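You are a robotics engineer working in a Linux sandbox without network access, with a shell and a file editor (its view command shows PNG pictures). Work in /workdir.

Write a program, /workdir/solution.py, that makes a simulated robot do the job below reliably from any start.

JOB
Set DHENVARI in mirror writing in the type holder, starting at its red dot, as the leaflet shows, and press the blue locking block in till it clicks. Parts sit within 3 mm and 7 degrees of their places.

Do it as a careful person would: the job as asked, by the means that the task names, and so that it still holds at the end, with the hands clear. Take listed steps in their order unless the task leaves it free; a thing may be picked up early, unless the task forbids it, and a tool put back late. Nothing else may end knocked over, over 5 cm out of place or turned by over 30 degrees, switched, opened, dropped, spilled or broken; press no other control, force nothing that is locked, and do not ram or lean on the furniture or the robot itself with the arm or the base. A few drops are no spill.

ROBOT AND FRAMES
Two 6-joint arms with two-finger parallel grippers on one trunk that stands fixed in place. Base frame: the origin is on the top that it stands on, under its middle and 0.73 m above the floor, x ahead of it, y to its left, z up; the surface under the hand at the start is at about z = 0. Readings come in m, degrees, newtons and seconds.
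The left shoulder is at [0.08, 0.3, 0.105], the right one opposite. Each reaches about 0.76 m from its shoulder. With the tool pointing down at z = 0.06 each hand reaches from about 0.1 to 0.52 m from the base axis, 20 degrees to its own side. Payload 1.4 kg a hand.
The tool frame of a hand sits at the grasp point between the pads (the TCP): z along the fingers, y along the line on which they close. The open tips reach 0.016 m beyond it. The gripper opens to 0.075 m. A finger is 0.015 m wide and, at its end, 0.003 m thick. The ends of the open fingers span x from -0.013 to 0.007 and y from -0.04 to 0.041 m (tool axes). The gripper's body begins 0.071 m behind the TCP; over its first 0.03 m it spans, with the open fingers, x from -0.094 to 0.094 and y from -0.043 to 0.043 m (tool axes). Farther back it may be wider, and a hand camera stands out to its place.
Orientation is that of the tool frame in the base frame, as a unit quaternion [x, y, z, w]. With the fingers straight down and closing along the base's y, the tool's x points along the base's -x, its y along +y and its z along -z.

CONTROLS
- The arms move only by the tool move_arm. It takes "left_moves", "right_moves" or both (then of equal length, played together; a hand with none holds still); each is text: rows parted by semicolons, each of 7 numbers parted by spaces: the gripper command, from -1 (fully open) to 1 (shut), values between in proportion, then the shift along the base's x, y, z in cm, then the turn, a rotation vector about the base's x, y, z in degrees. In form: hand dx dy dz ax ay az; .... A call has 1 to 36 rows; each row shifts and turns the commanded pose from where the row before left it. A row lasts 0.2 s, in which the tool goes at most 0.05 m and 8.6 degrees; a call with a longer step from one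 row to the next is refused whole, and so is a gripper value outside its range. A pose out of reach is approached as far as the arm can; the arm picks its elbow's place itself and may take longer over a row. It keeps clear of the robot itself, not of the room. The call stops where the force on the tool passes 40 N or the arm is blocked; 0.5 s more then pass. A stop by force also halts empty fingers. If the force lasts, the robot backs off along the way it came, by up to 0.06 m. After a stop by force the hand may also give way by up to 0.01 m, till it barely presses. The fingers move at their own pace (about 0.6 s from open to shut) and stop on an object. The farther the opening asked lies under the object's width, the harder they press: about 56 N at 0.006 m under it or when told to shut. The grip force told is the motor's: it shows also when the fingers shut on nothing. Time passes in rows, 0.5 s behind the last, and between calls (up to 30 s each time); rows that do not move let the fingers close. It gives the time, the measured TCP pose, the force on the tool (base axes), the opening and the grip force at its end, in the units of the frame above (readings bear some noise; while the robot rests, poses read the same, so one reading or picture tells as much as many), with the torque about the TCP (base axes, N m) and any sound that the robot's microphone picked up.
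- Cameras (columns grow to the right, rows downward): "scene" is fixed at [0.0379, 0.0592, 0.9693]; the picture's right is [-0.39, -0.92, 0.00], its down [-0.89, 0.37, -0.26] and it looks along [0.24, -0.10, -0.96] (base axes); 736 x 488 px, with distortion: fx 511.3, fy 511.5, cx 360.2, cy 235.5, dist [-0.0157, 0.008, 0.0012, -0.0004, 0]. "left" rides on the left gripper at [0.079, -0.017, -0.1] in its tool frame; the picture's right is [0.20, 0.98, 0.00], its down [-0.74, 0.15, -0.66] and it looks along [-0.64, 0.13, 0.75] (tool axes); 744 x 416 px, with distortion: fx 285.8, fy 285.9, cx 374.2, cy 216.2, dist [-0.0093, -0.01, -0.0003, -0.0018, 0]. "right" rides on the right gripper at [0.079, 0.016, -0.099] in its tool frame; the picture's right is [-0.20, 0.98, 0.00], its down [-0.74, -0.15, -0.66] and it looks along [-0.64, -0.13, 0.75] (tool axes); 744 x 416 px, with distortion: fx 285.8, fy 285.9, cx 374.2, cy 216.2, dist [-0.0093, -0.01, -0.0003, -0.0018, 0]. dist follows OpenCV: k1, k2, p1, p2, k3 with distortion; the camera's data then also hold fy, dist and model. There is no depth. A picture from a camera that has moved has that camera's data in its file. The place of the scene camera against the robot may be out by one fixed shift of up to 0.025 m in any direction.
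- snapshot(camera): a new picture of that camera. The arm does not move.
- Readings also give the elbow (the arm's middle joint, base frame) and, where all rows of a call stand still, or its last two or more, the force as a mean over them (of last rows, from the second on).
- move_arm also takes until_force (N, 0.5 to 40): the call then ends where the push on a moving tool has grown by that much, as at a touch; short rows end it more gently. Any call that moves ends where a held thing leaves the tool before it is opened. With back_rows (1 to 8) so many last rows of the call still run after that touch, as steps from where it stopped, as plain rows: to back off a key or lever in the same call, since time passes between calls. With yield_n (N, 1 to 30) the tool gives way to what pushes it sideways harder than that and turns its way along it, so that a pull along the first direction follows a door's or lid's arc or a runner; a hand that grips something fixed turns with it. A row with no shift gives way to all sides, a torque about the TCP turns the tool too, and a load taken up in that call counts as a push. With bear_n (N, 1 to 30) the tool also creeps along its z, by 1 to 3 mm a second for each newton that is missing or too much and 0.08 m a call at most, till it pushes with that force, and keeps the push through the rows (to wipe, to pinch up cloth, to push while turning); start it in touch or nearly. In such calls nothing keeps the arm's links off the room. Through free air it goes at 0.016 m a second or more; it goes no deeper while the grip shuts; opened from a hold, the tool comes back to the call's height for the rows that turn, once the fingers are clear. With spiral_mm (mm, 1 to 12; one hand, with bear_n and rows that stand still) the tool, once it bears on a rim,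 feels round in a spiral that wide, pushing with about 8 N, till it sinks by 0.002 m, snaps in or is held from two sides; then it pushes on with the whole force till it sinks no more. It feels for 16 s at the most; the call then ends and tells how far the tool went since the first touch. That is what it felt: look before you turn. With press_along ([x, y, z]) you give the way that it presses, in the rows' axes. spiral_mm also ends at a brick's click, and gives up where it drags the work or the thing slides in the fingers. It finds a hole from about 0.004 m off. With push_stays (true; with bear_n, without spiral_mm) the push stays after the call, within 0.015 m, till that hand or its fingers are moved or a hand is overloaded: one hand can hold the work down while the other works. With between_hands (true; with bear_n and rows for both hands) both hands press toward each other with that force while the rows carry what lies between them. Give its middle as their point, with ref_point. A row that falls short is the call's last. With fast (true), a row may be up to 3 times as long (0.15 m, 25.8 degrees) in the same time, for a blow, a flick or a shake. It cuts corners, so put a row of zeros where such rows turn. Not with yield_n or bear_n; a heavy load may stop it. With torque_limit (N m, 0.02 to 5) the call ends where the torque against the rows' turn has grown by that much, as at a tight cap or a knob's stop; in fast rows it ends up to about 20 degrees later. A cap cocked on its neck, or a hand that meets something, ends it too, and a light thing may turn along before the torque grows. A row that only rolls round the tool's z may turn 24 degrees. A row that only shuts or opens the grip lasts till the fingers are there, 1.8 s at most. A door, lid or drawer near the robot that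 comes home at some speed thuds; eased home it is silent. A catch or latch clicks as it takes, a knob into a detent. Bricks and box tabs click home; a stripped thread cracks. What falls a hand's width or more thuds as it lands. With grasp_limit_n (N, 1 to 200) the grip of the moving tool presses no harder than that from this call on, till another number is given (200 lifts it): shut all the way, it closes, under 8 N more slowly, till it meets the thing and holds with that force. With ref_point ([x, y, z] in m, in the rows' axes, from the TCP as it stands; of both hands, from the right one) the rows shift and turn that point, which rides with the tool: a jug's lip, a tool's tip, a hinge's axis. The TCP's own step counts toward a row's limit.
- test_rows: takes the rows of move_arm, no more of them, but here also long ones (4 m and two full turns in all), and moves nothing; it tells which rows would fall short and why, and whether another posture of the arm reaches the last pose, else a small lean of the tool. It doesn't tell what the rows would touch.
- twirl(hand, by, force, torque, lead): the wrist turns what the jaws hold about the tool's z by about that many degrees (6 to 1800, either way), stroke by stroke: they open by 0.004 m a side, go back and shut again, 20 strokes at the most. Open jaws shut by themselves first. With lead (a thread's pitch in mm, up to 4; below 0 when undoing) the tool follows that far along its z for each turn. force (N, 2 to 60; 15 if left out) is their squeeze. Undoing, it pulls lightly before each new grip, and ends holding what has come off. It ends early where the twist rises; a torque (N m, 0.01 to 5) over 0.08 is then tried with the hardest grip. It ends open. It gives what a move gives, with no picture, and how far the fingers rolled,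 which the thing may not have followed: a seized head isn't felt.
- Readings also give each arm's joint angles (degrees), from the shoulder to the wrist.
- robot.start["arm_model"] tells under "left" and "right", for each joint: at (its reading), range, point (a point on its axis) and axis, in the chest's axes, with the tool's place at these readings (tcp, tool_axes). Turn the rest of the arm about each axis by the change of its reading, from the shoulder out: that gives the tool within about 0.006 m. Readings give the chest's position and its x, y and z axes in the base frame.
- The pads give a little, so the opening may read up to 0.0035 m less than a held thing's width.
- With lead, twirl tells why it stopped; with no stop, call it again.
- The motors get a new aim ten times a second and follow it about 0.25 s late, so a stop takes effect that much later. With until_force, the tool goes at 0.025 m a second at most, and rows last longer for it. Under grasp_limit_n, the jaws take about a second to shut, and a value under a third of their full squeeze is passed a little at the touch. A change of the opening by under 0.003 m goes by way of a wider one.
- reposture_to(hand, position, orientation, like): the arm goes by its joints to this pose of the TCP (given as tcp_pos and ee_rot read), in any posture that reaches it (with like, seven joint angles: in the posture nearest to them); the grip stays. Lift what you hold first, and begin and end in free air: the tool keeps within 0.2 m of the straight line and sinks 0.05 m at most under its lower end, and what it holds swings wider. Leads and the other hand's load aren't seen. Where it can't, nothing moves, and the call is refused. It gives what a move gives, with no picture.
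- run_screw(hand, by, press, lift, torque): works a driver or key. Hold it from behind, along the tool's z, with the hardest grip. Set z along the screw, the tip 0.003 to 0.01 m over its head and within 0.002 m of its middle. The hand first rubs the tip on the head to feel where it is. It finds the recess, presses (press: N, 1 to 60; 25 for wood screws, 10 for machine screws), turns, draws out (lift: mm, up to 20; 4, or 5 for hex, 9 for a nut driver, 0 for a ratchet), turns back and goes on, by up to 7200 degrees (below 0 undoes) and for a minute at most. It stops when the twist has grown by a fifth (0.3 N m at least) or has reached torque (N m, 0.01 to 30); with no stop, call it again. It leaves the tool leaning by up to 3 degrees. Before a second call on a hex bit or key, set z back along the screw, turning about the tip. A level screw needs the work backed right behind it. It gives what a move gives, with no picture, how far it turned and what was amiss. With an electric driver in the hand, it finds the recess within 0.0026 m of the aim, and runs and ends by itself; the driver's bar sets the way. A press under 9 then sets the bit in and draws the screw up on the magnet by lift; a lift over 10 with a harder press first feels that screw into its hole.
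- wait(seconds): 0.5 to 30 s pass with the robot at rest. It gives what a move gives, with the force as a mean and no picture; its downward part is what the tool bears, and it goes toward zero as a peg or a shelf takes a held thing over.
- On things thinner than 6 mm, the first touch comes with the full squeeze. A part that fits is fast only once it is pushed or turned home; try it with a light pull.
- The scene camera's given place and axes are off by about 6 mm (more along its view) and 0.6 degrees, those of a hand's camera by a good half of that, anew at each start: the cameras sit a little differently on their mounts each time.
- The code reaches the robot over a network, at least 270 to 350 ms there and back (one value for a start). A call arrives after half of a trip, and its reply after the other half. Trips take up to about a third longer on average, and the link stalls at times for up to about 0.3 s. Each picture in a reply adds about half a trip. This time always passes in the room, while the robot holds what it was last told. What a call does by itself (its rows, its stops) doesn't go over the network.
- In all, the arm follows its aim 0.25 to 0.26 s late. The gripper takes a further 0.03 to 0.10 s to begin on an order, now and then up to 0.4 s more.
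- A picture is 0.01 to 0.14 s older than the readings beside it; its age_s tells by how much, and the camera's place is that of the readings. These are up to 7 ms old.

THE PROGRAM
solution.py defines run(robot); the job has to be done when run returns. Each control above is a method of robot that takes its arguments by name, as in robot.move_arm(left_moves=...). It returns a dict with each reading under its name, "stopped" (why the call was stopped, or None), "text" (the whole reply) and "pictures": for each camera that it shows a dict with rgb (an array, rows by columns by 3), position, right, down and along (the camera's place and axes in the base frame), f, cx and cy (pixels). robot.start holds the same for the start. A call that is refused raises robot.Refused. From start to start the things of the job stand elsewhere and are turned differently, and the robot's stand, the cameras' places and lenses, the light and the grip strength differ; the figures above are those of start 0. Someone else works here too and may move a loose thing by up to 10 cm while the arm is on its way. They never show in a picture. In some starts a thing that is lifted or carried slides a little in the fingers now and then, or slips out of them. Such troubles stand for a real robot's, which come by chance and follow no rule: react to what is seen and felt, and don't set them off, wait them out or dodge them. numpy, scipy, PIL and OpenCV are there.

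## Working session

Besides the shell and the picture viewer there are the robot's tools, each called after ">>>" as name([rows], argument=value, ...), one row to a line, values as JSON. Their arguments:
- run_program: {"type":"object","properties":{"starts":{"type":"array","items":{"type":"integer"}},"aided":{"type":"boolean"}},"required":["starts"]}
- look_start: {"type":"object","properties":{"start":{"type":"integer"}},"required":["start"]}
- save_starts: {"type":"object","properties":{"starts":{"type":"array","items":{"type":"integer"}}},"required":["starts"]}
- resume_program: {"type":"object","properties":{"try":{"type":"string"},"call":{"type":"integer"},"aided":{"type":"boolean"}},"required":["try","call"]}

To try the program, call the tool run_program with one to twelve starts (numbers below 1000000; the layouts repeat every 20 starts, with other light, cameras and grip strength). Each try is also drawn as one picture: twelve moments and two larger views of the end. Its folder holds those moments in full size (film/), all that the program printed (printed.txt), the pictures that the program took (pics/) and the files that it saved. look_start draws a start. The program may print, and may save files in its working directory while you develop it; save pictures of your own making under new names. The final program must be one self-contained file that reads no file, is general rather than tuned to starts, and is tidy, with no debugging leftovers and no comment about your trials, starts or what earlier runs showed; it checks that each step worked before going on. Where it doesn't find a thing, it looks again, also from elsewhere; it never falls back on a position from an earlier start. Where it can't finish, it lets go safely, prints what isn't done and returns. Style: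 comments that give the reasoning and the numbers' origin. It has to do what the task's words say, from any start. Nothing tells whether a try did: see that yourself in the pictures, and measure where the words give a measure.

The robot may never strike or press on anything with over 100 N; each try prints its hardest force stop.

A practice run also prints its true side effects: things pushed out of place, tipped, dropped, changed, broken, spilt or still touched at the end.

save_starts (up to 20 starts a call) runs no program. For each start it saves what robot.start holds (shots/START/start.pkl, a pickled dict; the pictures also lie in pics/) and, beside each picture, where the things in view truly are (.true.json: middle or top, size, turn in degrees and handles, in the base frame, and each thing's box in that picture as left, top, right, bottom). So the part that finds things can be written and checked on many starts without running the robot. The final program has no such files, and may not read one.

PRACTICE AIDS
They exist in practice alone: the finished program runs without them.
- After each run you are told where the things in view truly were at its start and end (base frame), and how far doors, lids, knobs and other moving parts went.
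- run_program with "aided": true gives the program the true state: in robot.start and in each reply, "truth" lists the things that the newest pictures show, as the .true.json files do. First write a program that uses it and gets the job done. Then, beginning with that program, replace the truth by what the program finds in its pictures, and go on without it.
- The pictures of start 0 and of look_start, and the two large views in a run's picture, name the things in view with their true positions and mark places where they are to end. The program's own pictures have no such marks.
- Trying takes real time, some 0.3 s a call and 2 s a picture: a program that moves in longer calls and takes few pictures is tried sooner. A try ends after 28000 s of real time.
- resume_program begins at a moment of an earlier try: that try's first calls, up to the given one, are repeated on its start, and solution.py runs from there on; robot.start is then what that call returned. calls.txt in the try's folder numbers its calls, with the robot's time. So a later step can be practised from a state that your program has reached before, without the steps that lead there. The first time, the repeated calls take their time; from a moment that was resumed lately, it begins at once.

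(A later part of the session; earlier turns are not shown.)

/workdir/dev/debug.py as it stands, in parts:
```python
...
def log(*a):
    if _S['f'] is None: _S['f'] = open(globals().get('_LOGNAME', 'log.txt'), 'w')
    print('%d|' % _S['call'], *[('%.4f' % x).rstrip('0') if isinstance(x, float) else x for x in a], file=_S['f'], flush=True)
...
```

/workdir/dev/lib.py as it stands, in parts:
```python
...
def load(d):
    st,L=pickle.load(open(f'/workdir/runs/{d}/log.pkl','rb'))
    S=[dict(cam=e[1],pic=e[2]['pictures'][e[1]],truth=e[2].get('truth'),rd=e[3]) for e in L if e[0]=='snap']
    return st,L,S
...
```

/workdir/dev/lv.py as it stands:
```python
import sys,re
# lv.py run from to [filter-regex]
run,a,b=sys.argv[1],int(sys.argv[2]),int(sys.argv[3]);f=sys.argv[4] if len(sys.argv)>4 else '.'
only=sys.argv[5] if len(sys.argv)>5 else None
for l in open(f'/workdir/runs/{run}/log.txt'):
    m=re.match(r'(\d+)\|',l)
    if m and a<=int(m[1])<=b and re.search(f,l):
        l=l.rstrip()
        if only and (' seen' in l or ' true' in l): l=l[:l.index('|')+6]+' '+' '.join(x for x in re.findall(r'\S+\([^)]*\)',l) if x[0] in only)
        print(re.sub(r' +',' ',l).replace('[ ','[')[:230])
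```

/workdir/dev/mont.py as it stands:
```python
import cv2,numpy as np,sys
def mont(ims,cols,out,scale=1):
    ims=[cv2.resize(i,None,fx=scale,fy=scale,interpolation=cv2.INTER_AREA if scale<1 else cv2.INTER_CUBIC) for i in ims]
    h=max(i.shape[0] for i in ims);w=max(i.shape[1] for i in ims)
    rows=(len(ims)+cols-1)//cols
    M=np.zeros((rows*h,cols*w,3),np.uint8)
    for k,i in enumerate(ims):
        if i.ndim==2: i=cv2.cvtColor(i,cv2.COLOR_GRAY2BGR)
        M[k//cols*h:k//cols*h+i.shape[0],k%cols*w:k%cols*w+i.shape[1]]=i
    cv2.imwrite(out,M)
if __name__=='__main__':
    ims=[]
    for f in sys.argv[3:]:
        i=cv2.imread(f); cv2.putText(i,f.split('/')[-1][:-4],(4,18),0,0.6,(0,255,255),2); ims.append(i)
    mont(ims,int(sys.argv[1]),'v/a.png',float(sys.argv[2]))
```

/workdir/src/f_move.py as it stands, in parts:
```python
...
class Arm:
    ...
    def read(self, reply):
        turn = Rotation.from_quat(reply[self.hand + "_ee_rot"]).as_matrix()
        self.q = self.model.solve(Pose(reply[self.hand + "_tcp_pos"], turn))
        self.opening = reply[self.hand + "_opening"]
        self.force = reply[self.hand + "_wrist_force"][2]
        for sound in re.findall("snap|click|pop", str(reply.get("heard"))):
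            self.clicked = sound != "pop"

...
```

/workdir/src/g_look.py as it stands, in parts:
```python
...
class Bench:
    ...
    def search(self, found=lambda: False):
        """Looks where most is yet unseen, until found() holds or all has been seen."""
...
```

```bash
cd /workdir; cat src/f_move.py; cat dev/pc.py
```

```text
# ------------------------------------------------------------------------------- moving
class Setback(Exception):
    """A step did not turn out as it should; the part is looked for and tried again."""


class NoWay(Setback):
    """An arm cannot get to a pose, and has not set out for it."""


# The joints' friction holds the arm up to 0.7 degrees short of its aim. A dying shake about
# the aim (degrees, times a weight for each joint) leaves it within about 0.5 mm instead.
SHAKE = np.outer([1.6, -1.4, 1.2, -1.0, 0.8, -0.6, 0.4, 0], [0.5, 1, -1, 0.8, 0.7, 0.7]) * DEG


class Arm:
    """One arm: keeps track of what it was told, moves it and tells where it truly is."""

    def __init__(self, robot, hand):
        self.robot, self.hand = robot, hand
        self.model = ArmModel(robot.start, hand)
        self.touch_up = Pose()       # what the latest picture adds to the calibrated model
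        self.jaws = FULLY_OPEN       # the opening asked for
        self.held = None             # the part between the fingers, in tool axes
        self.droop = np.zeros(6)     # how far from its aim the arm comes to rest
        self.aim_unsure = False      # after a stop, it is not known how far the rows got
        self.clicked = False         # whether the last thing heard was a catch taking, not letting go
        self.read(robot.start)
        self.aim = self.home = self.q

    def read(self, reply):
        turn = Rotation.from_quat(reply[self.hand + "_ee_rot"]).as_matrix()
        self.q = self.model.solve(Pose(reply[self.hand + "_tcp_pos"], turn))
        self.opening = reply[self.hand + "_opening"]
        self.force = reply[self.hand + "_wrist_force"][2]
        for sound in re.findall("snap|click|pop", str(reply.get("heard"))):
            self.clicked = sound != "pop"

    def lost_hold(self):
        return self.opening < self.held.kind.size.min() - 3.5 * MM

    def pose(self):
        return self.touch_up * self.model.true_pose(self.q)

    def pose_at(self, aim):
        return self.touch_up * self.model.true_pose(aim + self.droop)

    def aimed_pose(self):
        return self.pose_at(self.aim)

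    def margin(self, pose):
        return self.model.margin(self.model.true_solve(pose, with_sag=False))

    def joints(self, pose):
        q = self.model.true_solve(self.touch_up.inverse() * pose)
        if self.model.margin(q) < -1 * DEG:
            raise NoWay(f"the {self.hand} arm cannot reach a pose")
        return q - self.droop

    def line(self, *legs):
        """Joint angles along straight legs, each given as (tool pose, rows)."""
        path, start = [], self.aimed_pose()
        for end, rows in legs:
            twist = end.minus(start)
            rows = max(rows, int(norm(twist[:3]) / 0.025 + 1), int(norm(twist[3:]) / (5 * DEG) + 1))
            path += [self.joints(start.moved(twist * (row + 1) / rows)) for row in range(rows)]
            start = end
        return path

    def play(self, path, settle=0.0, **options):
        """Moves through the joint angles, a row each, then shakes with that strength."""
        path = list(path) + (list(path[-1] + settle * SHAKE) if settle else [])
        low, high = self.model.range.T   # an aim beyond a stop would be cut short unnoticed
        path = [np.clip(q, low + 0.2 * DEG, high - 0.2 * DEG) for q in path]
        for first in range(0, len(path), 36):
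            poses = [self.model.read_pose(q) for q in [self.aim] + path[first:first + 36]]
            steps = np.array([after.minus(before) for before, after in zip(poses, poses[1:])])
            if norm(steps[:, :3]).max() > 0.048 or norm(steps[:, 3:]).max() > 8.4 * DEG:
                options["fast"] = True
            rows = np.c_[np.full(len(steps), 1 - 2 * self.jaws / FULLY_OPEN), steps[:, :3] * 100, steps[:, 3:] / DEG]
            text = ";".join(" ".join(f"{value:.4f}" for value in row) for row in rows)
            try:
                reply = self.robot.move_arm(**{self.hand + "_moves": text}, **options)
            except self.robot.Refused as refusal:
                raise Setback(f"a move was refused: {refusal}") from refusal
            self.read(reply)
            self.aim = path[first:first + 36][-1]
            log("play", self.hand, len(rows), "t", reply["clock"], "tcp", self.pose().p * 1e3, "off", self.pose().minus(self.aimed_pose()) / np.r_[[MM] * 3, [DEG] * 3], "F", reply[self.hand + "_wrist_force"], "op", self.opening, reply["stopped"] or "")
            if reply["stopped"]:
                self.aim, self.aim_unsure = self.q - self.droop, True
                raise Setback(f"the {self.hand} arm was stopped: {reply['stopped']}")
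            if self.held and self.lost_hold():
                raise Setback("it has slipped out of the fingers")
        if settle >= 1 and self.aim_unsure:
            self.aim, self.aim_unsure = self.q - self.droop, False
        elif settle >= 1:
            self.droop += 0.6 * (self.q - self.aim - self.droop)

    def move(self, *legs, **options):
        self.play(self.line(*legs), **options)

    def set_jaws(self, opening):
        """Asks for an opening, and gives the one that is reached."""
        self.jaws = min(opening, FULLY_OPEN)
        self.play([self.aim])
        return self.opening

    def rising(self):
        """The way straight up to the height of transit."""
        here = self.aimed_pose()
        over = hovering(here, self.held)
        rise = over.p[2] - here.p[2]
        return self.line((here.shifted(0.2 * rise * UP), 1), (over, 2), (over, 1)) if rise > 4 * MM else []

    def arc(self, start, end, inward, upward):
        """Joint angles from one posture to another, no lower than the height of transit; or None."""
        twist = self.model.read_pose(end).minus(self.model.read_pose(start))
        # Up to 60 mm or 18 degrees a row, with a gentle start and end.
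        way = norm(twist[:3]) + 2 * abs(inward) + 2 * upward
        rows = int(1.5 * max(way / 0.055, np.abs(end - start).sum() / (22 * DEG))) + 2
        foot = self.model.true_base().apply(self.model.points[0])
        path = []
        for share in (1 - np.cos(np.linspace(0, np.pi, rows + 1)[1:-1])) / 2:
            pose = self.pose_at(start + share * (end - start))
            toward = (foot - pose.p) * (1, 1, 0)
            pose.p[2] = max(pose.p[2], hovering(pose, self.held).p[2])
            pose.p += np.sin(np.pi * share) * (inward * toward / norm(toward) + upward * UP)
            q = self.model.true_solve(self.touch_up.inverse() * pose)
            if q is None:
                return None
            path.append(np.clip(q - self.droop, *self.model.range.T))
        return path + [end]

    def freest_way(self, start, end, room):
        """The arc between two postures that keeps the clearest of things, or None if all would touch."""
        def clearance(q):
            pose = self.pose_at(q)
            free = room.clearance(pose, self.jaws)
            return min(free, room.distances(pose.apply(self.held.corners())).min()) if self.held else free

        # No way can be asked to be freer than its ends are.
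        enough = min(clearance(start), clearance(end), 12 * MM)
        best, best_free = None, min(enough - 2 * MM, -2 * MM)
        for bulge in ((0, 0), (0.04, 0), (-0.04, 0), (0, 0.04), (0.08, 0), (-0.08, 0), (0.06, 0.06), (0.13, 0)):
            path = self.arc(start, end, *bulge)
            free = min(map(clearance, path)) if path else -np.inf
            if free > best_free + MM:
                best, best_free = path, free
            if best_free > enough - 2 * MM:
                break
        return best

    def travel(self, goal, room, jaws=None):
        """Rises, then goes to a pose at or over the height of transit, if need be by way of the home posture."""
        if self.aim_unsure:
            self.play(self.rising() or [self.aim], settle=1)
        if jaws is not None:
            self.play(self.rising())   # the fingers open only once they are clear of everything
            self.jaws = min(jaws, FULLY_OPEN)
        path = self.rising()
        start, end = path[-1] if path else self.aim, self.joints(goal)
        legs = [self.freest_way(start, end, room)]
        if not all(legs):
            legs = [self.freest_way(start, self.home, room), self.freest_way(self.home, end, room)]
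        if not all(legs):
            raise NoWay(f"the {self.hand} arm has no free way")
        self.play(sum(legs, path))
import sys,glob,os,cv2,numpy as np
sys.path.insert(0,'/workdir/dev')
from mont import mont
# pc.py cols scale x0 y0 x1 y1 run:call ...
c,s=int(sys.argv[1]),float(sys.argv[2]);x0,y0,x1,y1=map(int,sys.argv[3:7]);ims=[]
for a in sys.argv[7:]:
    run,calls=a.split(':');d='/workdir/runs/'+run
    snaps=[int(l.split()[0]) for l in open(d+'/calls.txt') if 'snapshot' in l]
    files=sorted((f for f in glob.glob(d+'/pics/*.png') if not os.path.basename(f).startswith('000')),key=lambda f:int(os.path.basename(f).split('_')[0]))
    for call in calls.split(','):
        i=cv2.imread(files[snaps.index(int(call))])[y0:y1,x0:x1];i=(255*(i/255.)**0.7).astype(np.uint8)
        i=cv2.resize(i,None,fx=s,fy=s,interpolation=cv2.INTER_CUBIC);cv2.putText(i,run[4:]+' '+call,(4,18),0,0.6,(0,255,255),2);ims.append(i)
mont(ims,c,'/workdir/v/a.png',1)
```

```bash
cd /workdir; cat > dev/slg.py <<'E'
import sys,re,glob
for d in sorted(glob.glob(f'/workdir/runs/{sys.argv[1]}_start*')):
    L=open(d+'/log.txt').read().splitlines()
    on=False;out=''
    for i,l in enumerate(L):
        if 'PLAN' in l and 'PLAN block' not in l and l.endswith('None'):
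            on=True;w=l.split();out=d[-7:]+' '+w[0]+' '+' '.join([w[2],w[3][0],w[5],w[8]])+' |';n=0;zs=[]
        elif on and 'foot ' in l:
            v=re.findall(r'-?\d+\.\d*',l.split('foot')[1]);n+=1;zs.append(float(v[2]))
            out+=' (%s)'%' '.join(v[:3])
        elif on and ('SETBACK' in l or '| set ' in l):
            on=False;s=re.findall(r'-?\d+\.\d*',l.split('|')[1]) if '| set ' in l else []
            bad=not s or 'False' in l or max(abs(float(x)) for x in s[:3])>1.5 or max(abs(float(x)) for x in s[3:])>3
            if n and (bad or n>6 or zs[2]>6 or len(sys.argv)>2): print(out,l.split('|')[1][:70] if bad else '')
E
python dev/slg.py 009
```

```text
_start0 137| E l 0. -1 | (-2. 7. 16.9) (-2. 4.7 9.) (2. 3.5 6.3) (-0.1 6.3 -0.1) (1.6 -1.3 3.3) (1.2 -0.5 3.2) 
_start0 175| V l 0. -1 | (-1.8 5.8 15.6) (-2.7 3.9 8.8) (1.5 4.7 3.6) (0. 5.4 -0.6) (1.7 -0.1 2.9) (1.3 0.4 3.)  set V True [0.4 2.2 0.  0.  0.  0. ]
_start0 253| I r 0. -1 | (-4. 5.1 15.5) (-3.3 6.4 8.2) (0. 7.4 7.5) (0.5 4.2 -1.) (0.8 -1. -0.4) (0.9 -0.7 -0.6) 
start10 115| E r 0. -1 | (-1.7 6. 16.3) (-2.4 8.4 8.5) (0. 10. 8.) (0.7 7. -0.8) (0.8 -1.1 0.1) (0.5 -0.2 -0.2) 
start10 133| N l 0. -1 | (-0.3 7.2 16.4) (-3.5 2.6 9.4) (-1.4 2. 8.8) (-3.2 3.2 9.) (-3.8 5.4 9.6) (1.4 4.5 2.1) (-0.8 5.6 -0.2) (0.8 -2.3 2.6) (0.5 -1.9 2.5) 
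start11 213| I l 0. -1 | (-1.6 7.3 15.2) (-2.9 3.8 8.5) (1.4 1.6 6.1) (-0.7 2.9 -0.3) (1.1 -2.2 2.1) (0.7 -1.7 2.1) 
start12 241| R l 14. -1 | (-1.9 7.9 14.6) (-5.3 6.2 9.5) (-3. 2.9 9.1) (-4.7 0.2 9.2) (-3.9 5.1 9.6) (0.5 4.6 4.6) (-1. 3.6 0.6) (0.4 -1.7 1.2) (0.4 -1. 1.2) 
start16 220| E l 0. -1 | (0.9 5.6 16.) (-1.6 4. 8.1) (0.1 4.3 1.9) (-1.2 5.3 0.8) (0.9 -0.6 2.3) (0.2 0.6 2.4)  set E True [-0.4  1.6  0.   0.   0.   0. ]
start16 272| V l 0. -1 | (-1.9 5.9 15.1) (-3.3 4.5 9.2) (-2.1 4.1 8.3) (-0.9 5.6 0.) (0.8 -0.9 1.8) (0.5 -0.1 2.2) 
start16 291| A l 0. -1 | (-2.4 5.5 16.1) (-4.4 4.9 8.3) (-2.3 3.5 7.6) (-3.2 4.7 8.6) (-0.9 6.4 4.5) (0.2 4.1 0.6) (-1.2 5.2 -0.5) (0.4 -1.3 1.7) (0.3 -0.7 1.9) 
start19 200| R l 14. -1 | (-1.8 3.6 15.8) (-3.8 2.3 9.7) (-2.1 3.1 9.) (-1.3 4.7 0.8) (0.6 -1.4 2.4) (0.1 -0.5 2.8) 
_start2 319| A l 14. -1 | (-2.3 7.4 14.9) (-4.8 5.9 9.1) (-2.7 1.8 8.9) (-3.9 0.1 8.7) (-3.7 4.5 9.) (0.7 2. 4.4) (-1.3 1.7 -0.2) (-0.2 -2. 0.3) (-0.3 -1.5 0.5) 
_start3 104| E l 0. -1 | (-1.4 5.4 16.3) (-3.7 4. 9.1) (-1.3 2.9 8.6) (-3. 3.8 9.1) (-0.3 6.5 2.2) (1.1 6.1 1.6) (-0.6 7.1 0.1) (1. -2.2 1.) (0.7 -1.7 1.1) 
_start3 130| N l 0. -1 | (-0.9 7.8 16.6) (-3.2 4.8 9.2) (-1.5 3.7 8.9) (-2.7 4.6 9.4) (-2.1 5.4 9.5) (2.3 3.3 3.3) (-0.1 4.2 0.3) (1.9 -0.9 2.4) (1.6 -0.6 2.3) 
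_start4 185| A l 0. 1 | (-3.9 6.7 15.7) (0.1 3.5 7.4) (1.6 5.9 1.2) (0.6 4.4 -0.) (-0. -0.6 1.8) (0.1 0. 1.9)  set A True [-0.1  2.   0.   0.   0.   0. ]
_start6 229| V l 0. -1 | (-1.7 6.2 14.1) (-2.8 4.6 9.2) (-1. 4.3 8.5) (-0.9 5.6 0.4) (1.1 -1.4 3.4) (0.7 -0.8 3.5) 
_start7 156| A l -27. 1 | (-3.4 7.2 16.) (-0.8 6.1 6.7) (-0. 7.1 -0.3) (-0.4 5.5 -1.7) (-1.2 -1.7 -1.4) (-1.1 -1.3 -1.4)  set A True [-0.6  2.9  0.   0.   0.   0. ]
_start7 176| A l 0. 1 | (-3.2 6.1 14.1) (-0.2 3.5 6.4) (1.4 5.7 1.2) (0.5 5.4 -0.1) (-0.5 -0.5 0.9) (-0.4 0.5 1.1)  set A True [0.  2.3 0.  0.  0.  0. ]
_start7 211| R l 0. 1 | (-2.8 6.9 16.1) (-0. 4. 7.7) (1.4 5.9 1.3) (0.3 5.9 0.2) (-0.8 -0. 2.6) (-0.3 0.7 2.4)  set R True [-0.4  2.   0.   0.   0.   0. ]
```

```bash
cd /workdir; cat src/g_look.py
```

```text
# ------------------------------------------------------------------------------- looking
# The region to be searched, as cells of 20 mm: the board and the table round its open sides.
CELLS = np.array([(x, y, 0) for x in np.arange(-0.17, 0.16, 0.02) for y in np.arange(-0.40, 0.41, 0.02)])
CELLS[:, 2] = ground(CELLS) + 12 * MM
# Tool axes: from the camera to the ground through the open parts of its picture; the middle one first.
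CLEAR_RAYS = np.array([(-0.36, 0, 0.93), (-0.33, 0.45, 0.83), (-0.33, -0.45, 0.83)])


class Bench:
    """The arms, what is known of the parts, and the looking that keeps it up to date."""

    def __init__(self, robot):
        self.robot = robot
        self.arms = [Arm(robot, hand) for hand in HANDS]
        self.parts = []                            # every part seen, except the one in a hand
        self.row = []                              # names of those that sit in the slot
        self.unseen = np.ones(len(CELLS))          # how much each cell is still worth a look
        self.outlooks = []                         # poses to search from, with the cells they cover
        self.random = np.random.default_rng(0)
        self.busy = []                             # arms that are not parked

    def part(self, name):
        return next((part for part in self.parts if part.kind.name == name), None)

    def room(self, without=None):
        return Room(self.arms[0].model.true_base(), [part for part in self.parts if part is not without])

    def forget(self, part):
        """Drops a part from the list. It is sought within 0.1 m first, as far as things get moved."""
        self.parts = [other for other in self.parts if other is not part]
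        self.unseen = 1 + 50 * np.exp(-(norm(CELLS[:, :2] - part.pose.p[:2]) / 0.08) ** 2)

    def park(self, arm):
        """Takes an arm out to its own side, where it is in nobody's way."""
        side = np.sign(arm.model.points[0, 1])
        place = Pose((0.27, side * 0.47, 0.11), pointing_down(side * 40 * DEG))
        arm.travel(arm.model.true_base() * place, self.room())
        self.busy = [other for other in self.busy if other is not arm]

    def go(self, arm, goal, jaws=None):
        for other in self.busy:
            if other is not arm:
                self.park(other)
        self.busy = [arm]
        arm.travel(goal, self.room(), jaws)

    def can_go(self, arm, pose):
        """Takes the open hand to a pose to look from, if there is a way."""
        with contextlib.suppress(NoWay):
            self.go(arm, pose, FULLY_OPEN)
            return True
        return False

    def snapshot(self, arm):
        """A picture from where the model has the camera, and how unsure that pose is."""
        reply = self.robot.snapshot(camera=arm.hand)
        view = View(reply["pictures"][arm.hand])
        log_picture(reply)
        model = arm.model
        arm.q = model.solve(view.pose * model.mount.inverse())
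        on_hand = view.at(model.true_mount())
        for hull in gripper_hulls(arm.opening):
            on_hand.hide(hull, 2 if model.mount_sighting[0].any() else 12)
        view.pose, rates = model.camera(arm.q)
        return view, rates @ model.covariance @ rates.T + PLAY

    def locate(self, arm, view, covariance, hanging_free=True):
        """Corrects the view's pose by the kit's edges, and learns about the arm from it."""
        edges = view.at(view.pose)
        edges.free = view.free.copy()
        for part in self.parts:
            edges.hide(part.corners(), 2)
        if arm.held:
            edges.hide(arm.model.true_pose(arm.q).apply(arm.held.corners()), 5)
        fit = fit_kit(edges, covariance)
        matched = fit is not None and fit[3] > 0.5
        log("locate", arm.hand, fit and round(fit[3], 2), fit and fit[0].minus(view.pose) / np.r_[[MM] * 3, [DEG] * 3])
        if matched:
            view.pose = fit[0]
            if hanging_free:
                arm.model.sightings.append((arm.q, *fit[:3]))
                arm.model.calibrate()
        arm.touch_up = view.pose * arm.model.camera(arm.q)[0].inverse()
        return matched

    def look(self, arm, hanging_free=True, discover=True):
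        """Takes a picture and updates what is known; gives its finder and the parts seen in it."""
        view, covariance = self.snapshot(arm)
        self.locate(arm, view, covariance, hanging_free)
        finder = PartFinder(view)
        if arm.held:
            self.measure_held(arm, finder)
            view.hide(arm.pose().apply(arm.held.corners()), 5)
        seen = [part for part in self.parts if self.follow(finder, part)]
        if discover:
            for new in finder.find_all(seen):
                if self.admit(new, seen, arm.held):
                    seen.append(new)
            self.unseen[self.covered(view)] = 0
        log_parts(self, seen, finder)
        return finder, seen

    @staticmethod
    def follow(finder, part):
        """Checks that a part is where it was, and measures it anew if this picture is better."""
        view = finder.view
        if norm(view.pose.p - part.pose.p) > 0.27 or view.sees(part.pose.apply(EDGE_POINTS * part.kind.size)).mean() < 0.45:
            return False

        def cost(_, R):
            # One outline tells a box's turn only to some 10 degrees, so what was known counts too.
            return 0.005 * Rotation.from_matrix(R @ part.pose.R.T).magnitude() / DEG

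        new = refine([finder], part.kind, part.pose, steps=(2, 1, 0.5, 0.25, 0.12), cost=cost)[1]
        if not finder.shows(new):
            return False
        if new.distance < part.distance + 0.02 or norm(new.pose.p - part.pose.p) > 3 * MM:
            part.pose, part.distance = new.pose, new.distance
        return True

    def admit(self, new, seen, held):
        """Adds a newly found part, unless it contradicts what is better known."""
        name = new.kind.name
        settled = self.row + [part.kind.name for part in seen + ([held] if held else [])]
        if name != "?" and name in settled:
            return False
        near = [part for part in self.parts if norm(part.pose.p - new.pose.p) < (16 if name == "?" else 9) * MM]
        if any(part.kind.name not in ("?", name) and (name == "?" or part.distance < new.distance or part in seen)
               for part in near):
            return False
        self.parts = [part for part in self.parts if part not in near and (name == "?" or part.kind.name != name)]
        self.parts.append(new)
        return True

    @staticmethod
    def measure_held(arm, finder):
        """Notices if the part has slid down between the pads."""
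        tool, kind = arm.pose(), arm.held.kind
        pose, closing = tool * arm.held.pose, tool.R[:, 1]
        down = closing * closing[2] - UP
        # One picture hardly tells a slide from a shift across, so only small shifts are allowed for.
        moves = np.array(list(itertools.product(np.arange(0, 12, 0.5), (0, -0.7, 0.7), (0, -0.6, 0.6))))
        places = pose.p + moves @ [down, np.cross(closing, down), closing] * MM
        scores = finder.score(kind, places, np.tile(pose.R, (len(moves), 1, 1))) - np.abs(moves) @ (0.01, 0.03, 0.02)
        best = np.argmax(scores)
        gain = scores[best] - scores[moves[:, 0] <= 1].max()
        log("held", kind.name, "%.2f %.2f" % finder.scores(Part(kind, Pose(places[best], pose.R))), moves[best], round(gain, 2))
        # Glints and the hand's shadow gain up to a tenth for each point that a score can reach.
        if gain > (0.3 if kind.name in SLUGS else 0.12):
            arm.held = Part(kind, tool.inverse() * pose.shifted(moves[best, 0] * MM * down))

    @staticmethod
    def covered(view):
        """The cells in which a part would show whole, near and steeply enough to be read."""
        toward = view.pose.p - CELLS
        whole = view.sees(CELLS[:, None] + corners(np.array([30, 30, 24]) * MM)).all(1)
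        return whole & (norm(toward) < 0.27) & (toward[:, 2] > 0.62 * norm(toward))

    @staticmethod
    def viewpoint(arm, target, R, ray, height=HOVER):
        """The pose with these tool axes that has the target on this ray of the camera."""
        tool = hovering(Pose(R=R)).shifted((height - HOVER) * UP)
        camera, ray = tool.apply(arm.model.mount.p), R @ ray
        return tool.shifted((target - camera - ray * (target[2] - camera[2]) / ray[2]) * (1, 1, 0))

    @staticmethod
    def can_look(arm, pose, room):
        return arm.margin(pose) > 5 * DEG and room.clearance(pose, FULLY_OPEN) > 8 * MM

    def find_kit(self):
        """Looks along the table for the red dot, which ties the kit's frame to the robot's."""
        for arm, x, y in [(self.arms[y < 0], x, y) for x, y in
                          ((0.27, -0.04), (0.27, 0.1), (0.35, -0.1), (0.35, 0.1), (0.27, -0.25), (0.27, 0.25))]:
            out = np.linspace(arm.aim, arm.joints(Pose((x, y, 0.11), pointing_down(0))), 13)
            arm.play(out[1:])
            view, covariance = self.snapshot(arm)
            for pixel, turn in itertools.product(find_red_dots(view), (0, 4, -4, 8, -8, 12, -12)):
                kit = Pose(view.on_plane(pixel, HOLDER_TOP), rot_z(turn * DEG)) * Pose(-RED_DOT)
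                # Once the dot is laid on its place, mostly the camera's turn about it is unsure.
                arm.model.base = kit.inverse()
                view_in_kit = view.at(kit.inverse() * view.pose)
                if self.locate(arm, view_in_kit, covariance):
                    dot_there = norm(view_in_kit.project(RED_DOT) - pixel) < 4
                    if dot_there:
                        self.arms[arm is self.arms[0]].model.base = arm.model.true_base()
                        self.busy = [arm] + [other for other in self.arms if other is not arm]
                        return
                arm.model, arm.touch_up = ArmModel(self.robot.start, arm.hand), Pose()
            arm.play(out[-2::-1])
        raise Setback("the type holder was not found")

    def calibrate(self, arm):
        """Pictures of the holder with the hand turned in different ways tell the arm's errors."""
        side = np.sign(arm.model.points[0, 1])
        views = []
        for yaw, tilt, height in ((0, 0, 0.09), (-45, 0, HOVER), (-90, 15, 0.08), (-90, -15, HOVER), (-130, 0, 0.08),
                                  (40, 0, 0.08), (-20, -15, 0.08), (-70, 0, 0.09), (20, -15, HOVER)):
            R, room = pointing_down(side * yaw * DEG, tilt * DEG), self.room()
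            poses = (self.viewpoint(arm, (-nearer, side * (y + nearer), HOLDER_TOP), R, CLEAR_RAYS[0], height)
                     for y in (0, 0.05, 0.1) for nearer in (0, 0.015, 0.03, 0.045))
            pose = next((pose for pose in poses if self.can_look(arm, pose, room)), None)
            if pose is None or not self.can_go(arm, pose):
                continue
            view, covariance = self.snapshot(arm)
            self.locate(arm, view, covariance)
            views.append(view)
            if len(views) >= 5 and len(arm.model.sightings) >= 4 and arm.model.sight_fingertips(views, arm.opening):
                log("errors", arm.hand, arm.model.errors / np.r_[[DEG] * 12, [MM] * 3, [DEG] * 3, [MM] * 3, [DEG] * 3])
                arm.touch_up = Pose()
                return
        if len(arm.model.sightings) < 3:
            raise Setback(f"the {arm.hand} camera does not find the kit's edges")

    def calibrate_arms(self):
        for arm in list(self.busy) + [arm for arm in self.arms if arm not in self.busy]:
            self.calibrate(arm)

    def choose_outlooks(self):
        """A grid of poses over the board, shifted and turned at random so that no two searches are alike."""
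        room, self.outlooks = self.room(), []
        shift, turn = self.random.uniform(-0.025, 0.025, 3) * (1, 1, 0), self.random.uniform(-25, 25)
        for arm in self.arms:
            view = View(self.robot.start["pictures"][arm.hand]).at(arm.model.true_mount())
            for hull in gripper_hulls(FULLY_OPEN):
                view.hide(hull, 6)
            for x, y, yaw in itertools.product(np.arange(-0.13, 0.15, 0.055), np.arange(-0.36, 0.37, 0.06),
                                               (0, 50, -50, 100, -100)):
                pose = Pose((x, y, 0.11) + shift, pointing_down((yaw + turn) * DEG))
                if self.can_look(arm, pose, room):
                    self.outlooks.append((arm, pose, self.covered(view.at(pose * view.pose))))

    def search(self, found=lambda: False):
        """Looks where most is yet unseen, until found() holds or all has been seen."""
        def worth(outlook):
            arm, pose, cells = outlook
            way = norm(pose.minus(places[arm.hand]) * (1, 1, 1, 0.15, 0.15, 0.15)) + 0.4 * (arm not in self.busy)
            return self.unseen[cells].sum() / (0.7 + way)

        if not found():
            self.choose_outlooks()
        while not found():
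            places = {arm.hand: arm.pose() for arm in self.arms}
            arm, pose, cells = max(self.outlooks, key=worth)
            if self.unseen[cells].sum() < 4:
                return
            if self.can_go(arm, pose):
                self.look(arm)
                self.unseen[cells] = 0
            cells[:] = False

    def look_from(self, target, azimuth, elevation, unlike=(), discover=False):
        """A close look at a place from as near to that side as an arm can get.

        The side differs by 20 degrees at least from those of the finders in unlike. Returns
        what look() does, or None and no parts."""
        wanted = rot_z(azimuth) @ (np.cos(elevation), 0, np.sin(elevation))
        taken = [finder.view.pose.p - target for finder in unlike]
        options = []
        for step, tilt, ray in itertools.product(range(24), (-30, -15, 0, 18), CLEAR_RAYS):
            R = pointing_down(step * 15 * DEG, tilt * DEG)
            side = -R @ ray / norm(ray)
            if all(side @ other < np.cos(20 * DEG) * norm(other) for other in taken):
                options += [(norm(side - wanted) + 0.3 * abs(ray[1]) + 0.25 * (arm not in self.busy), arm, R, ray)
                            for arm in self.arms]
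        room = self.room()
        for _, arm, R, ray in sorted(options, key=lambda option: option[0]):
            pose = self.viewpoint(arm, target, R, ray)
            if self.can_look(arm, pose, room) and self.can_go(arm, pose):
                return self.look(arm, discover=discover)
        return None, []

    def confirm(self, part):
        """A second look, from above, at a part that did not show; it is forgotten if it is not there."""
        part.distance = np.inf
        if part in self.parts and part in self.look_from(part.pose.p, np.pi, 65 * DEG, discover=True)[1]:
            return True
        if part in self.parts:
            self.forget(part)
        return False

    def examine(self, part):
        """Finds out from pictures from all round what a part is and how it lies."""
        along = part.pose.R[:, 0 if abs(part.pose.R[2, 2]) > 0.5 else 2]
        finders = []
        for turn in (0, 90, 180, 270):
            finder = self.look_from(part.pose.p, np.arctan2(along[1], along[0]) + turn * DEG, 45 * DEG, finders)[0]
            finders += [finder] if finder and finder.view.sees(part.corners()).mean() > 0.7 else []
        # A millimetre cannot be seen, so on the board the block is taken to stand unless it is clearly low.
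        rests = RESTS[:2] if part.kind is BLOCK and depth_in_board(part.pose.p) > 0 else RESTS
        box = finders and plain_box(finders, finders[0].view.project(part.pose.p), [BLOCK] if part.kind is BLOCK else UNREAD, rests)
        log("examined", part.kind.name, part.pose.p / MM, box and (box.kind.size / MM, box.pose.p / MM, box.pose.R[2], [round(float(finder.scores(box)[1]), 2) for finder in finders]))
        if not box or np.median([finder.scores(box)[1] for finder in finders]) < 0.42:
            self.forget(part)
            raise Setback("what was taken for a part does not show from other sides")
        ends = [Part(box.kind, box.pose * Pose(R=turn), box.distance) for turn in (FACE_UP, FACE_DOWN)]
        if part.kind is BLOCK:
            # Its two ends look alike; if it toppled off the board, its top points away from it.
            box = min(ends, key=lambda end: depth_in_board(end.pose.p + 5 * MM * end.pose.R[:, 2]) - end.pose.R[2, 2])
        else:
            # If no letter shows, it is on the end that was seen least.
            box = read_letter(finders, box) or min(ends, key=lambda end: max(finder.facing(end.pose) for finder in finders))
        log("read", box.kind.name, box.pose.R[:, 2], box.pose.R[2])
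        box.sure = True
        self.parts = [other for other in self.parts if other is not part]
        self.admit(box, [], None)
```

```bash
cd /workdir; python dev/lv.py 009_start0 180 194 'miss|play|foot|true|seen|held|set' ENV | cut -c1-165; echo; python dev/lv.py 009_start7 160 196 'miss|foot|true|seen|held|set' NVA | cut -c1-165
```

```text
180| play left 12 t 447.9 tcp [-76.5 137. 40.9] off [1.1 -0.6 -0.1 -0.1 -0.2 0.1] F [-0.3, 0.2, -0.6] op 0.0339
181| seen V(-75.6 135.4 24.0|-51 up|0.94 0.68)
181| true N(-0 -15 36|-90 t0) V(-76 135 24|-51 t0)
181| grasp miss [-1.7 0.4 0.4]
182| play left 1 t 450.1 tcp [-76.1 136.8 40.7] off [1.3 -0.8 0. -0.1 -0.2 0.1] F [1.0, -0.9, 0.8] op 0.019
183| play left 13 t 453.6 tcp [-1.2 8.7 96.2] off [-0.2 0.5 0.8 -0.9 0.1 0.9] F [-2.9, 4.9, -2.3] op 0.019
184| held V 0.77 0.56 [0.5 -0.7 0. ] 0.
184| seen 
184| true E(-0 -29 36|-90 t0) N(-0 -15 36|-90 t0) V(1 7 80|-89 t6)
185| play left 12 t 458.6 tcp [-1.2 8.4 68.5] off [-0.2 0.2 -1. -0.2 0.1 0.1] F [-1.2, 2.1, -1.5] op 0.019
186| held V 0.87 0.37 [0.5 -0.7 0. ] 0.
186| seen 
186| true E(-0 -29 36|-90 t0) N(-0 -15 36|-90 t0) V(-0 6 51|-90 t6)
186| foot V [-1.8 5.8 15.6] [0. -6.1 0. ]
187| play left 5 t 461.4 tcp [-0.4 6.3 61.2] off [0.6 -1.9 6.8 -0.5 -0.4 0.1] F [-0.5, -0.9, 1.1] op 0.019
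187| foot V [-2.7 3.9 8.8] [-0.5 -6.3 0.1]
188| play left 14 t 465. tcp [-5.7 7.1 55.9] off [7.3 -1.1 5.5 -0.4 -2.4 -0.3] F [-0.2, 1.3, 0.7] op 0.019
188| foot V [1.5 4.7 3.6] [-0.4 -8.4 -0.2]
189| play left 6 t 467.1 tcp [-0.6 7.7 52. ] off [-0.6 -0.5 7.4 -0.3 -1.1 -0. ] F [-3.6, 2.5, 0.6] op 0.019
189| foot V [0. 5.4 -0.6] [-0.3 -1.1 -0. ]
190| play left 17 t 471.4 tcp [-1.6 2.6 55.4] off [-1.6 10.9 3. 1.9 0.2 0.2] F [-0.3, 3.8, 0.3] op 0.019
190| foot V [1.7 -0.1 2.9] [-1.1 0.2 0.2]
191| play left 2 t 472.6 tcp [-1.2 3.1 55.5] off [-1.2 4.2 3. 0.5 0.2 0.1] F [0.6, -0.5, 0.2] op 0.019
191| foot V [1.3 0.4 3. ] [-1. 0.2 0.1]
192| play left 1 t 473.9 tcp [-1. 3. 55.7] off [-1. 4.1 3.2 0.5 0.1 0.2] F [-2.8, 2.8, -1.2] op 0.0339
193| play left 4 t 475.6 tcp [0.9 0.3 79.6] off [0.9 1.4 -2.5 0.2 -0.1 0.2] F [-1.2, 2.6, -2.1] op 0.0339
194| seen E(0.4 -29.3 36.0|-89 up|0.97 0.59) N(0.4 -15.0 36.0|-89 up|0.97 0.54) V(0.4 2.7 36.0|-90 up|0.96 0.48)
194| true E(-0 -29 36|-90 t0) N(-0 -15 36|-90 t0) V(-0 3 36|-90 t0)
194| set V True [0.4 2.2 0. 0. 0. 0. ]

161| seen A(147.4 263.7 24.0|1 up|0.90 0.60)
161| true N(-0 -15 36|-90 t0) V(-0 1 36|-89 t0) A(147 266 24|2 t0)
161| grasp miss [0.7 -1. -0.8]
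164| held A 0.61 0.68 [0.5 0. 0.6] 0.
164| seen 
164| true N(-0 -15 36|-90 t0) V(-0 1 36|-89 t0) A(6 28 78|-89 t6)
166| held A 0.71 0.74 [0. 0.7 0.6] 0.
166| seen 
166| true N(-0 -15 36|-90 t0) V(-0 1 36|-89 t0) A(-2 26 53|-90 t6)
166| foot A [-3.4 7.2 16. ] [0.2 5.8 -0. ]
167| foot A [-0.8 6.1 6.7] [0.1 5.7 0. ]
168| foot A [-0. 7.1 -0.3] [0.3 7.7 0.2]
169| foot A [-0.4 5.5 -1.7] [-0.3 0.2 0.1]
170| foot A [-1.2 -1.7 -1.4] [-1.4 -0.1 0.4]
171| foot A [-1.1 -1.3 -1.4] [-1.2 -0.3 0.5]
174| seen N(-0.9 -13.8 36.0|-90 up|0.93 0.36) V(-0.5 0.7 36.0|-90 up|0.92 0.34) A(-0.6 18.4 36.0|-90 up|0.95 0.42)
174| true N(-0 -15 36|-90 t0) V(-0 0 36|-90 t0) A(-0 18 36|-90 t0)
174| set A True [-0.6 2.9 0. 0. 0. 0. ]
176| seen A(-0.4 17.9 36.0|-90 up|0.99 0.52) N(-0.4 -15.0 36.0|-90 up|0.99 0.32) V(-0.4 -0.1 36.0|-90 up|0.98 0.42)
176| true N(-0 -15 36|-90 t0) V(-0 0 36|-90 t0) A(-0 18 36|-90 t0)
178| seen A(-0.4 18.2 36.0|-90 up|0.98 0.54) N(-0.4 -15.0 36.0|-90 up|0.91 0.52) V(-0.4 -0.1 36.0|-90 up|0.90 0.46)
178| true N(-0 -15 36|-90 t0) V(-0 0 36|-90 t0) A(-0 18 36|-90 t0)
181| seen A(-0.4 18.5 36.0|-90 up|0.98 0.40) N(-0.2 -14.1 36.0|-90 up|0.97 0.43) V(-0.5 0.5 36.0|-91 up|0.95 0.33)
181| true N(-0 -15 36|-90 t0) V(-0 0 36|-90 t0) A(-0 18 36|-90 t0)
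181| grasp miss [0.9 0.4 0.6]
184| held A 0.95 0.58 [0.5 -0.7 0.6] 0.
184| seen 
184| true N(-0 -15 36|-90 t0) V(-2 3 78|-90 t5) A(-2 21 78|-90 t5)
186| held A 0.96 0.51 [0. 0. 0.6] 0.
186| seen 
186| true N(-0 -15 36|-90 t0) V(-2 3 49|-89 t6) A(-2 21 49|-89 t6)
186| foot A [-3.2 6.1 14.1] [-0.3 6.3 0.3]
187| foot A [-0.2 3.5 6.4] [-0.8 5.4 0. ]
188| foot A [1.4 5.7 1.2] [-0.1 7.3 0. ]
189| foot A [0.5 5.4 -0.1] [-0.5 -0.1 -0.2]
190| foot A [-0.5 -0.5 0.9] [-1.2 -0. -0.1]
191| foot A [-0.4 0.5 1.1] [-1.1 -0.2 -0.1]
194| seen N(-0.2 -14.4 36.0|-90 up|0.97 0.48) V(-0.4 0.5 36.0|-90 up|0.95 0.50) A(0.0 17.7 36.0|-90 up|0.98 0.53)
194| true N(-0 -15 36|-90 t0) V(-0 0 36|-90 t0) A(-0 17 36|-90 t0)
194| set A True [0. 2.3 0. 0. 0. 0. ]
196| seen A(-0.1 17.4 36.0|-90 up|0.99 0.55) N(-0.2 -14.9 36.0|-90 up|0.99 0.30) V(-0.4 0.1 36.0|-89 up|0.99 0.43)
196| true N(-0 -15 36|-90 t0) V(-0 0 36|-90 t0) A(-0 17 36|-90 t0)
```

```bash
cd /workdir; cat > dev/gap.py <<'E'
import sys,re,glob,pickle,numpy as np
from scipy.spatial.transform import Rotation as Ro
W=dict(D=15,H=15,E=13,N=15,V=15,A=15,R=15,I=7)
rows=[]
for d in sorted(glob.glob(f'/workdir/runs/{sys.argv[1]}_start*')):
    L=open(d+'/log.txt').read().splitlines()
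    looks={l['call']:l for l in pickle.load(open(d+'/looks.pkl','rb'))}
    for i,l in enumerate(L):
        if 'PLAN' in l and l.endswith('None'):
            w=l.split();name,hand,tilt,lean=w[2],w[3][0],float(w[5]),w[8];feet=[];hl=None
        elif '| held' in l: hl=int(l.split('|')[0])
        elif '| true' in l: true=l
        elif '| seen' in l: seen=l
        elif 'foot ' in l: feet.append([float(x) for x in re.findall(r'-?\d+\.\d*',l.split('foot')[1])])
        elif '| set ' in l and name not in ('D','block'):
            prev='DHENVARI'['DHENVARI'.index(name)-1]
            g=lambda s,n:(m:=re.search(' '+n+r'\((\S+) (\S+) ',s)) and float(m[2])
            a,b=g(seen,name),g(seen,prev)
            if b is None: a,b=g(true,name),g(true,prev)
            k=looks[hl];R=k['tool'][1];hp=R@k['held'][1]
            if a is None or b is None: continue
            rows.append((int(np.sign(R[1,0])),tilt,name,round(-hp[1]*1e3,1),round(a-b-(S[name]+S[prev])/2,1) if (S:=W) else 0,feet[-1][2],hand,lean))
import itertools
for k,g in itertools.groupby(sorted(rows),key=lambda r:r[:2]):
    print('heel to row' if k[0]>0 else 'heel away',k[1],' '.join('%s%s:o%.1f,g%.1f,z%.0f'%(r[2],r[6],r[3],r[4],r[5]) for r in g))
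E
grep -n "SLUGS\b.*=\|Kind(" src/d_parts.py | head; sed -n 1,40p src/d_parts.py | cut -c1-160; python dev/gap.py 009
```

```text
34:SLUGS = {kind.name: kind for kind in [
35:    Kind("D", 15, [(5.8, 7.4, 0.5, 7.4, -2.3, 6.6, -4.4, 4.9, -5.6, 2.4, -5.9, 0, -5.6, -2.4, -4.4, -4.9, -2.3, -6.6,
38:    Kind("H", 15, [(-6, 7.4, -6, -7.4, -3.2, -7.4, -3.2, -1.4, 3.2, -1.4, 3.2, -7.4, 6, -7.4, 6, 7.4, 3.2, 7.4,
40:    Kind("E", 13, [(-4.8, 7.4, -4.8, 4.6, 1.6, 4.6, 1.6, 1.35, -4.4, 1.35, -4.4, -1.35, 1.6, -1.35, 1.6, -4.6,
42:    Kind("N", 15, [(6.3, 7.4, 3.7, 7.4, -3.6, -2.4, -3.6, 7.4, -6.3, 7.4, -6.3, -7.4, -3.7, -7.4, 3.6, 2.4,
44:    Kind("V", 14, [(-5.6, 7.4, -0.5, -7.4, 0.5, -7.4, 5.6, 7.4, 2.9, 7.4, 0, -1.2, -2.9, 7.4)]),
45:    Kind("A", 16, [(-1, 7.4, -6.5, -7.4, -3.8, -7.4, -2.1, -3.4, 2.1, -3.4, 3.8, -7.4, 6.5, -7.4, 1, 7.4),
47:    Kind("R", 14, [(5.3, 7.4, 0, 7.3, -2.3, 5.6, -3, 2.7, -1.6, -0.7, -5.5, -7.4, -2.4, -7.4, 1.6, -1.6, 2.6, -1.6,
49:    Kind("I", 8, [(-1.5, 7.4, -1.5, -7.4, 1.5, -7.4, 1.5, 7.4)], symmetric=True),
50:    Kind("O", 16, [oval(6.7, 7.4), oval(3.9, 4.4)], symmetric=True),


# ------------------------------------------------------------------------------- the parts
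READABLE = 0.3       # seen flatter than this cosine, a face is under 10 pixels high
GRAIN = 0.025        # a picture's noise, in the logarithm of its brightness
RELIEF = 1.4 * MM    # how far a letter stands over the dark shoulder of its slug


class Kind:
    """A sort of part. Its axes: x along the line of type, y up the letter, z out of the face."""

    def __init__(self, name, width, outlines=(), height=24, symmetric=False):
        self.name, self.symmetric = name, symmetric
        self.size = np.array([width, 20, height]) * MM
        self.relief = 0 if name == "block" else RELIEF
        # The face as a picture of 0.1 mm pixels, blurred as the cameras blur it.
        ink = np.zeros((281, 281), np.float32)
        cv2.fillPoly(ink, [np.round(np.reshape(o, (-1, 2)) * 10 + 140).astype(np.int32) for o in outlines], 1)
        self.ink = cv2.GaussianBlur(ink, (0, 0), 6)
        # Test points keep 1 mm from the face's edges, which glint.
        x, y = np.meshgrid(np.linspace(1 - width / 2, width / 2 - 1, width), np.linspace(-9, 9, 21))
        self.face = np.stack([x.ravel(), y.ravel(), np.full(x.size, height / 2)], -1) * MM
        self.face_ink = self.ink_at(self.face)

    def ink_at(self, points):
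        return sample(self.ink, points[..., :2] / MM * 10 + 140)


def oval(half_x, half_y):
    return [(half_x * np.cos(a), half_y * np.sin(a)) for a in np.arange(24) * 15 * DEG]


# Widths and mirrored letters (x, y, x, y, ... in mm), traced from pictures of the slugs.
SLUGS = {kind.name: kind for kind in [
    Kind("D", 15, [(5.8, 7.4, 0.5, 7.4, -2.3, 6.6, -4.4, 4.9, -5.6, 2.4, -5.9, 0, -5.6, -2.4, -4.4, -4.9, -2.3, -6.6,
                    0.5, -7.4, 5.8, -7.4),
                   (3.2, 4.6, -0.4, 4.3, -2.1, 3.1, -3, 1.2, -3, -1.2, -2.1, -3.1, -0.4, -4.3, 3.2, -4.6)]),
    Kind("H", 15, [(-6, 7.4, -6, -7.4, -3.2, -7.4, -3.2, -1.4, 3.2, -1.4, 3.2, -7.4, 6, -7.4, 6, 7.4, 3.2, 7.4,
                    3.2, 1.4, -3.2, 1.4, -3.2, 7.4)], symmetric=True),
    Kind("E", 13, [(-4.8, 7.4, -4.8, 4.6, 1.6, 4.6, 1.6, 1.35, -4.4, 1.35, -4.4, -1.35, 1.6, -1.35, 1.6, -4.6,
heel away -27.0 Er:o-2.8,g0.3,z0 Rr:o-3.0,g-0.4,z-0 Rr:o-2.4,g-0.3,z0
heel away -14.0 Er:o-0.6,g-0.9,z-0 Nr:o-1.3,g0.2,z-0 Nr:o-1.0,g0.7,z0 Nr:o-0.7,g0.1,z1 Vr:o-1.5,g0.0,z1 Vr:o0.2,g-0.3,z1
heel away 0.0 Al:o-1.2,g0.0,z-0 Er:o-0.4,g0.1,z-0 Hr:o-0.2,g0.0,z2 Ir:o0.6,g-0.1,z-1 Il:o1.9,g-0.2,z-0 Ir:o2.1,g0.1,z0 Nr:o-1.0,g0.1,z0 Nr:o-0.7,g0.2,z1 Rr:o-1.3,g-0.3,z-0 Rr:o-1.3,g0.4,z-0 Rr:o-0.8,g0.1,z0 Rr:o-0.2,g-0.1,z-0 Vr:o-1.8,g-0.1,z0 Vr:o-1.3,g-0.1,z1 Vr:o-0.2,g-0.2,z-0 Vr:o0.2,g-0.1,z1
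heel away 14.0 Al:o1.7,g0.0,z0 Rl:o1.3,g-0.2,z-1 Rl:o1.8,g0.3,z1
heel to row -27.0 Al:o6.0,g2.7,z-1 Il:o9.8,g0.7,z-0 Nl:o6.0,g0.4,z0
heel to row -14.0 Al:o3.0,g3.0,z2 El:o5.0,g0.0,z1 Hl:o4.9,g0.1,z2 Hl:o5.2,g0.3,z2 Il:o7.5,g0.5,z-1 Nl:o3.8,g1.5,z0 Rl:o3.8,g0.1,z1 Vl:o4.5,g-0.2,z1
heel to row 0.0 Al:o1.2,g0.5,z3 Al:o1.6,g1.1,z2 Al:o1.7,g2.2,z1 Al:o1.8,g0.7,z2 Al:o1.9,g0.2,z3 Al:o2.2,g2.1,z2 Al:o2.8,g1.0,z2 Al:o3.0,g1.1,z4 Al:o3.8,g0.4,z3 El:o2.7,g0.3,z3 El:o2.8,g1.2,z3 El:o2.9,g2.4,z2 El:o3.3,g-0.1,z3 El:o3.9,g2.0,z2 El:o4.1,g0.8,z3 El:o4.9,g-0.1,z1 Hl:o1.1,g0.3,z4 Hl:o1.5,g0.2,z4 Hl:o1.8,g0.0,z4 Hl:o1.8,g0.4,z2 Hl:o1.8,g0.4,z4 Hl:o2.0,g0.1,z4 Hl:o2.6,g0.1,z3 Hl:o2.7,g0.0,z3 Hl:o4.0,g0.2,z3 Il:o4.6,g1.6,z3 Il:o5.3,g0.1,z1 Il:o5.3,g0.1,z2 Il:o5.9,g0.1,z0 Il:o6.5,g0.1,z2 Il:o6.8,g-0.1,z1 Il:o7.9,g0.1,z2 Nl:o1.1,g0.6,z2 Nl:o1.3,g2.1,z2 Nl:o1.9,g0.7,z3 Nl:o2.4,g0.0,z2 Rl:o1.6,g2.0,z2 Rl:o3.3,g-0.1,z2 Vl:o1.7,g2.7,z3 Vl:o2.9,g0.1,z4 Vl:o3.0,g0.7,z2 Vl:o3.4,g0.5,z3 Vl:o3.7,g0.9,z2 Vl:o4.0,g1.1,z2
heel to row 14.0 El:o3.5,g-0.3,z4 Nl:o4.0,g0.1,z3 Rl:o3.7,g-0.1,z3
```

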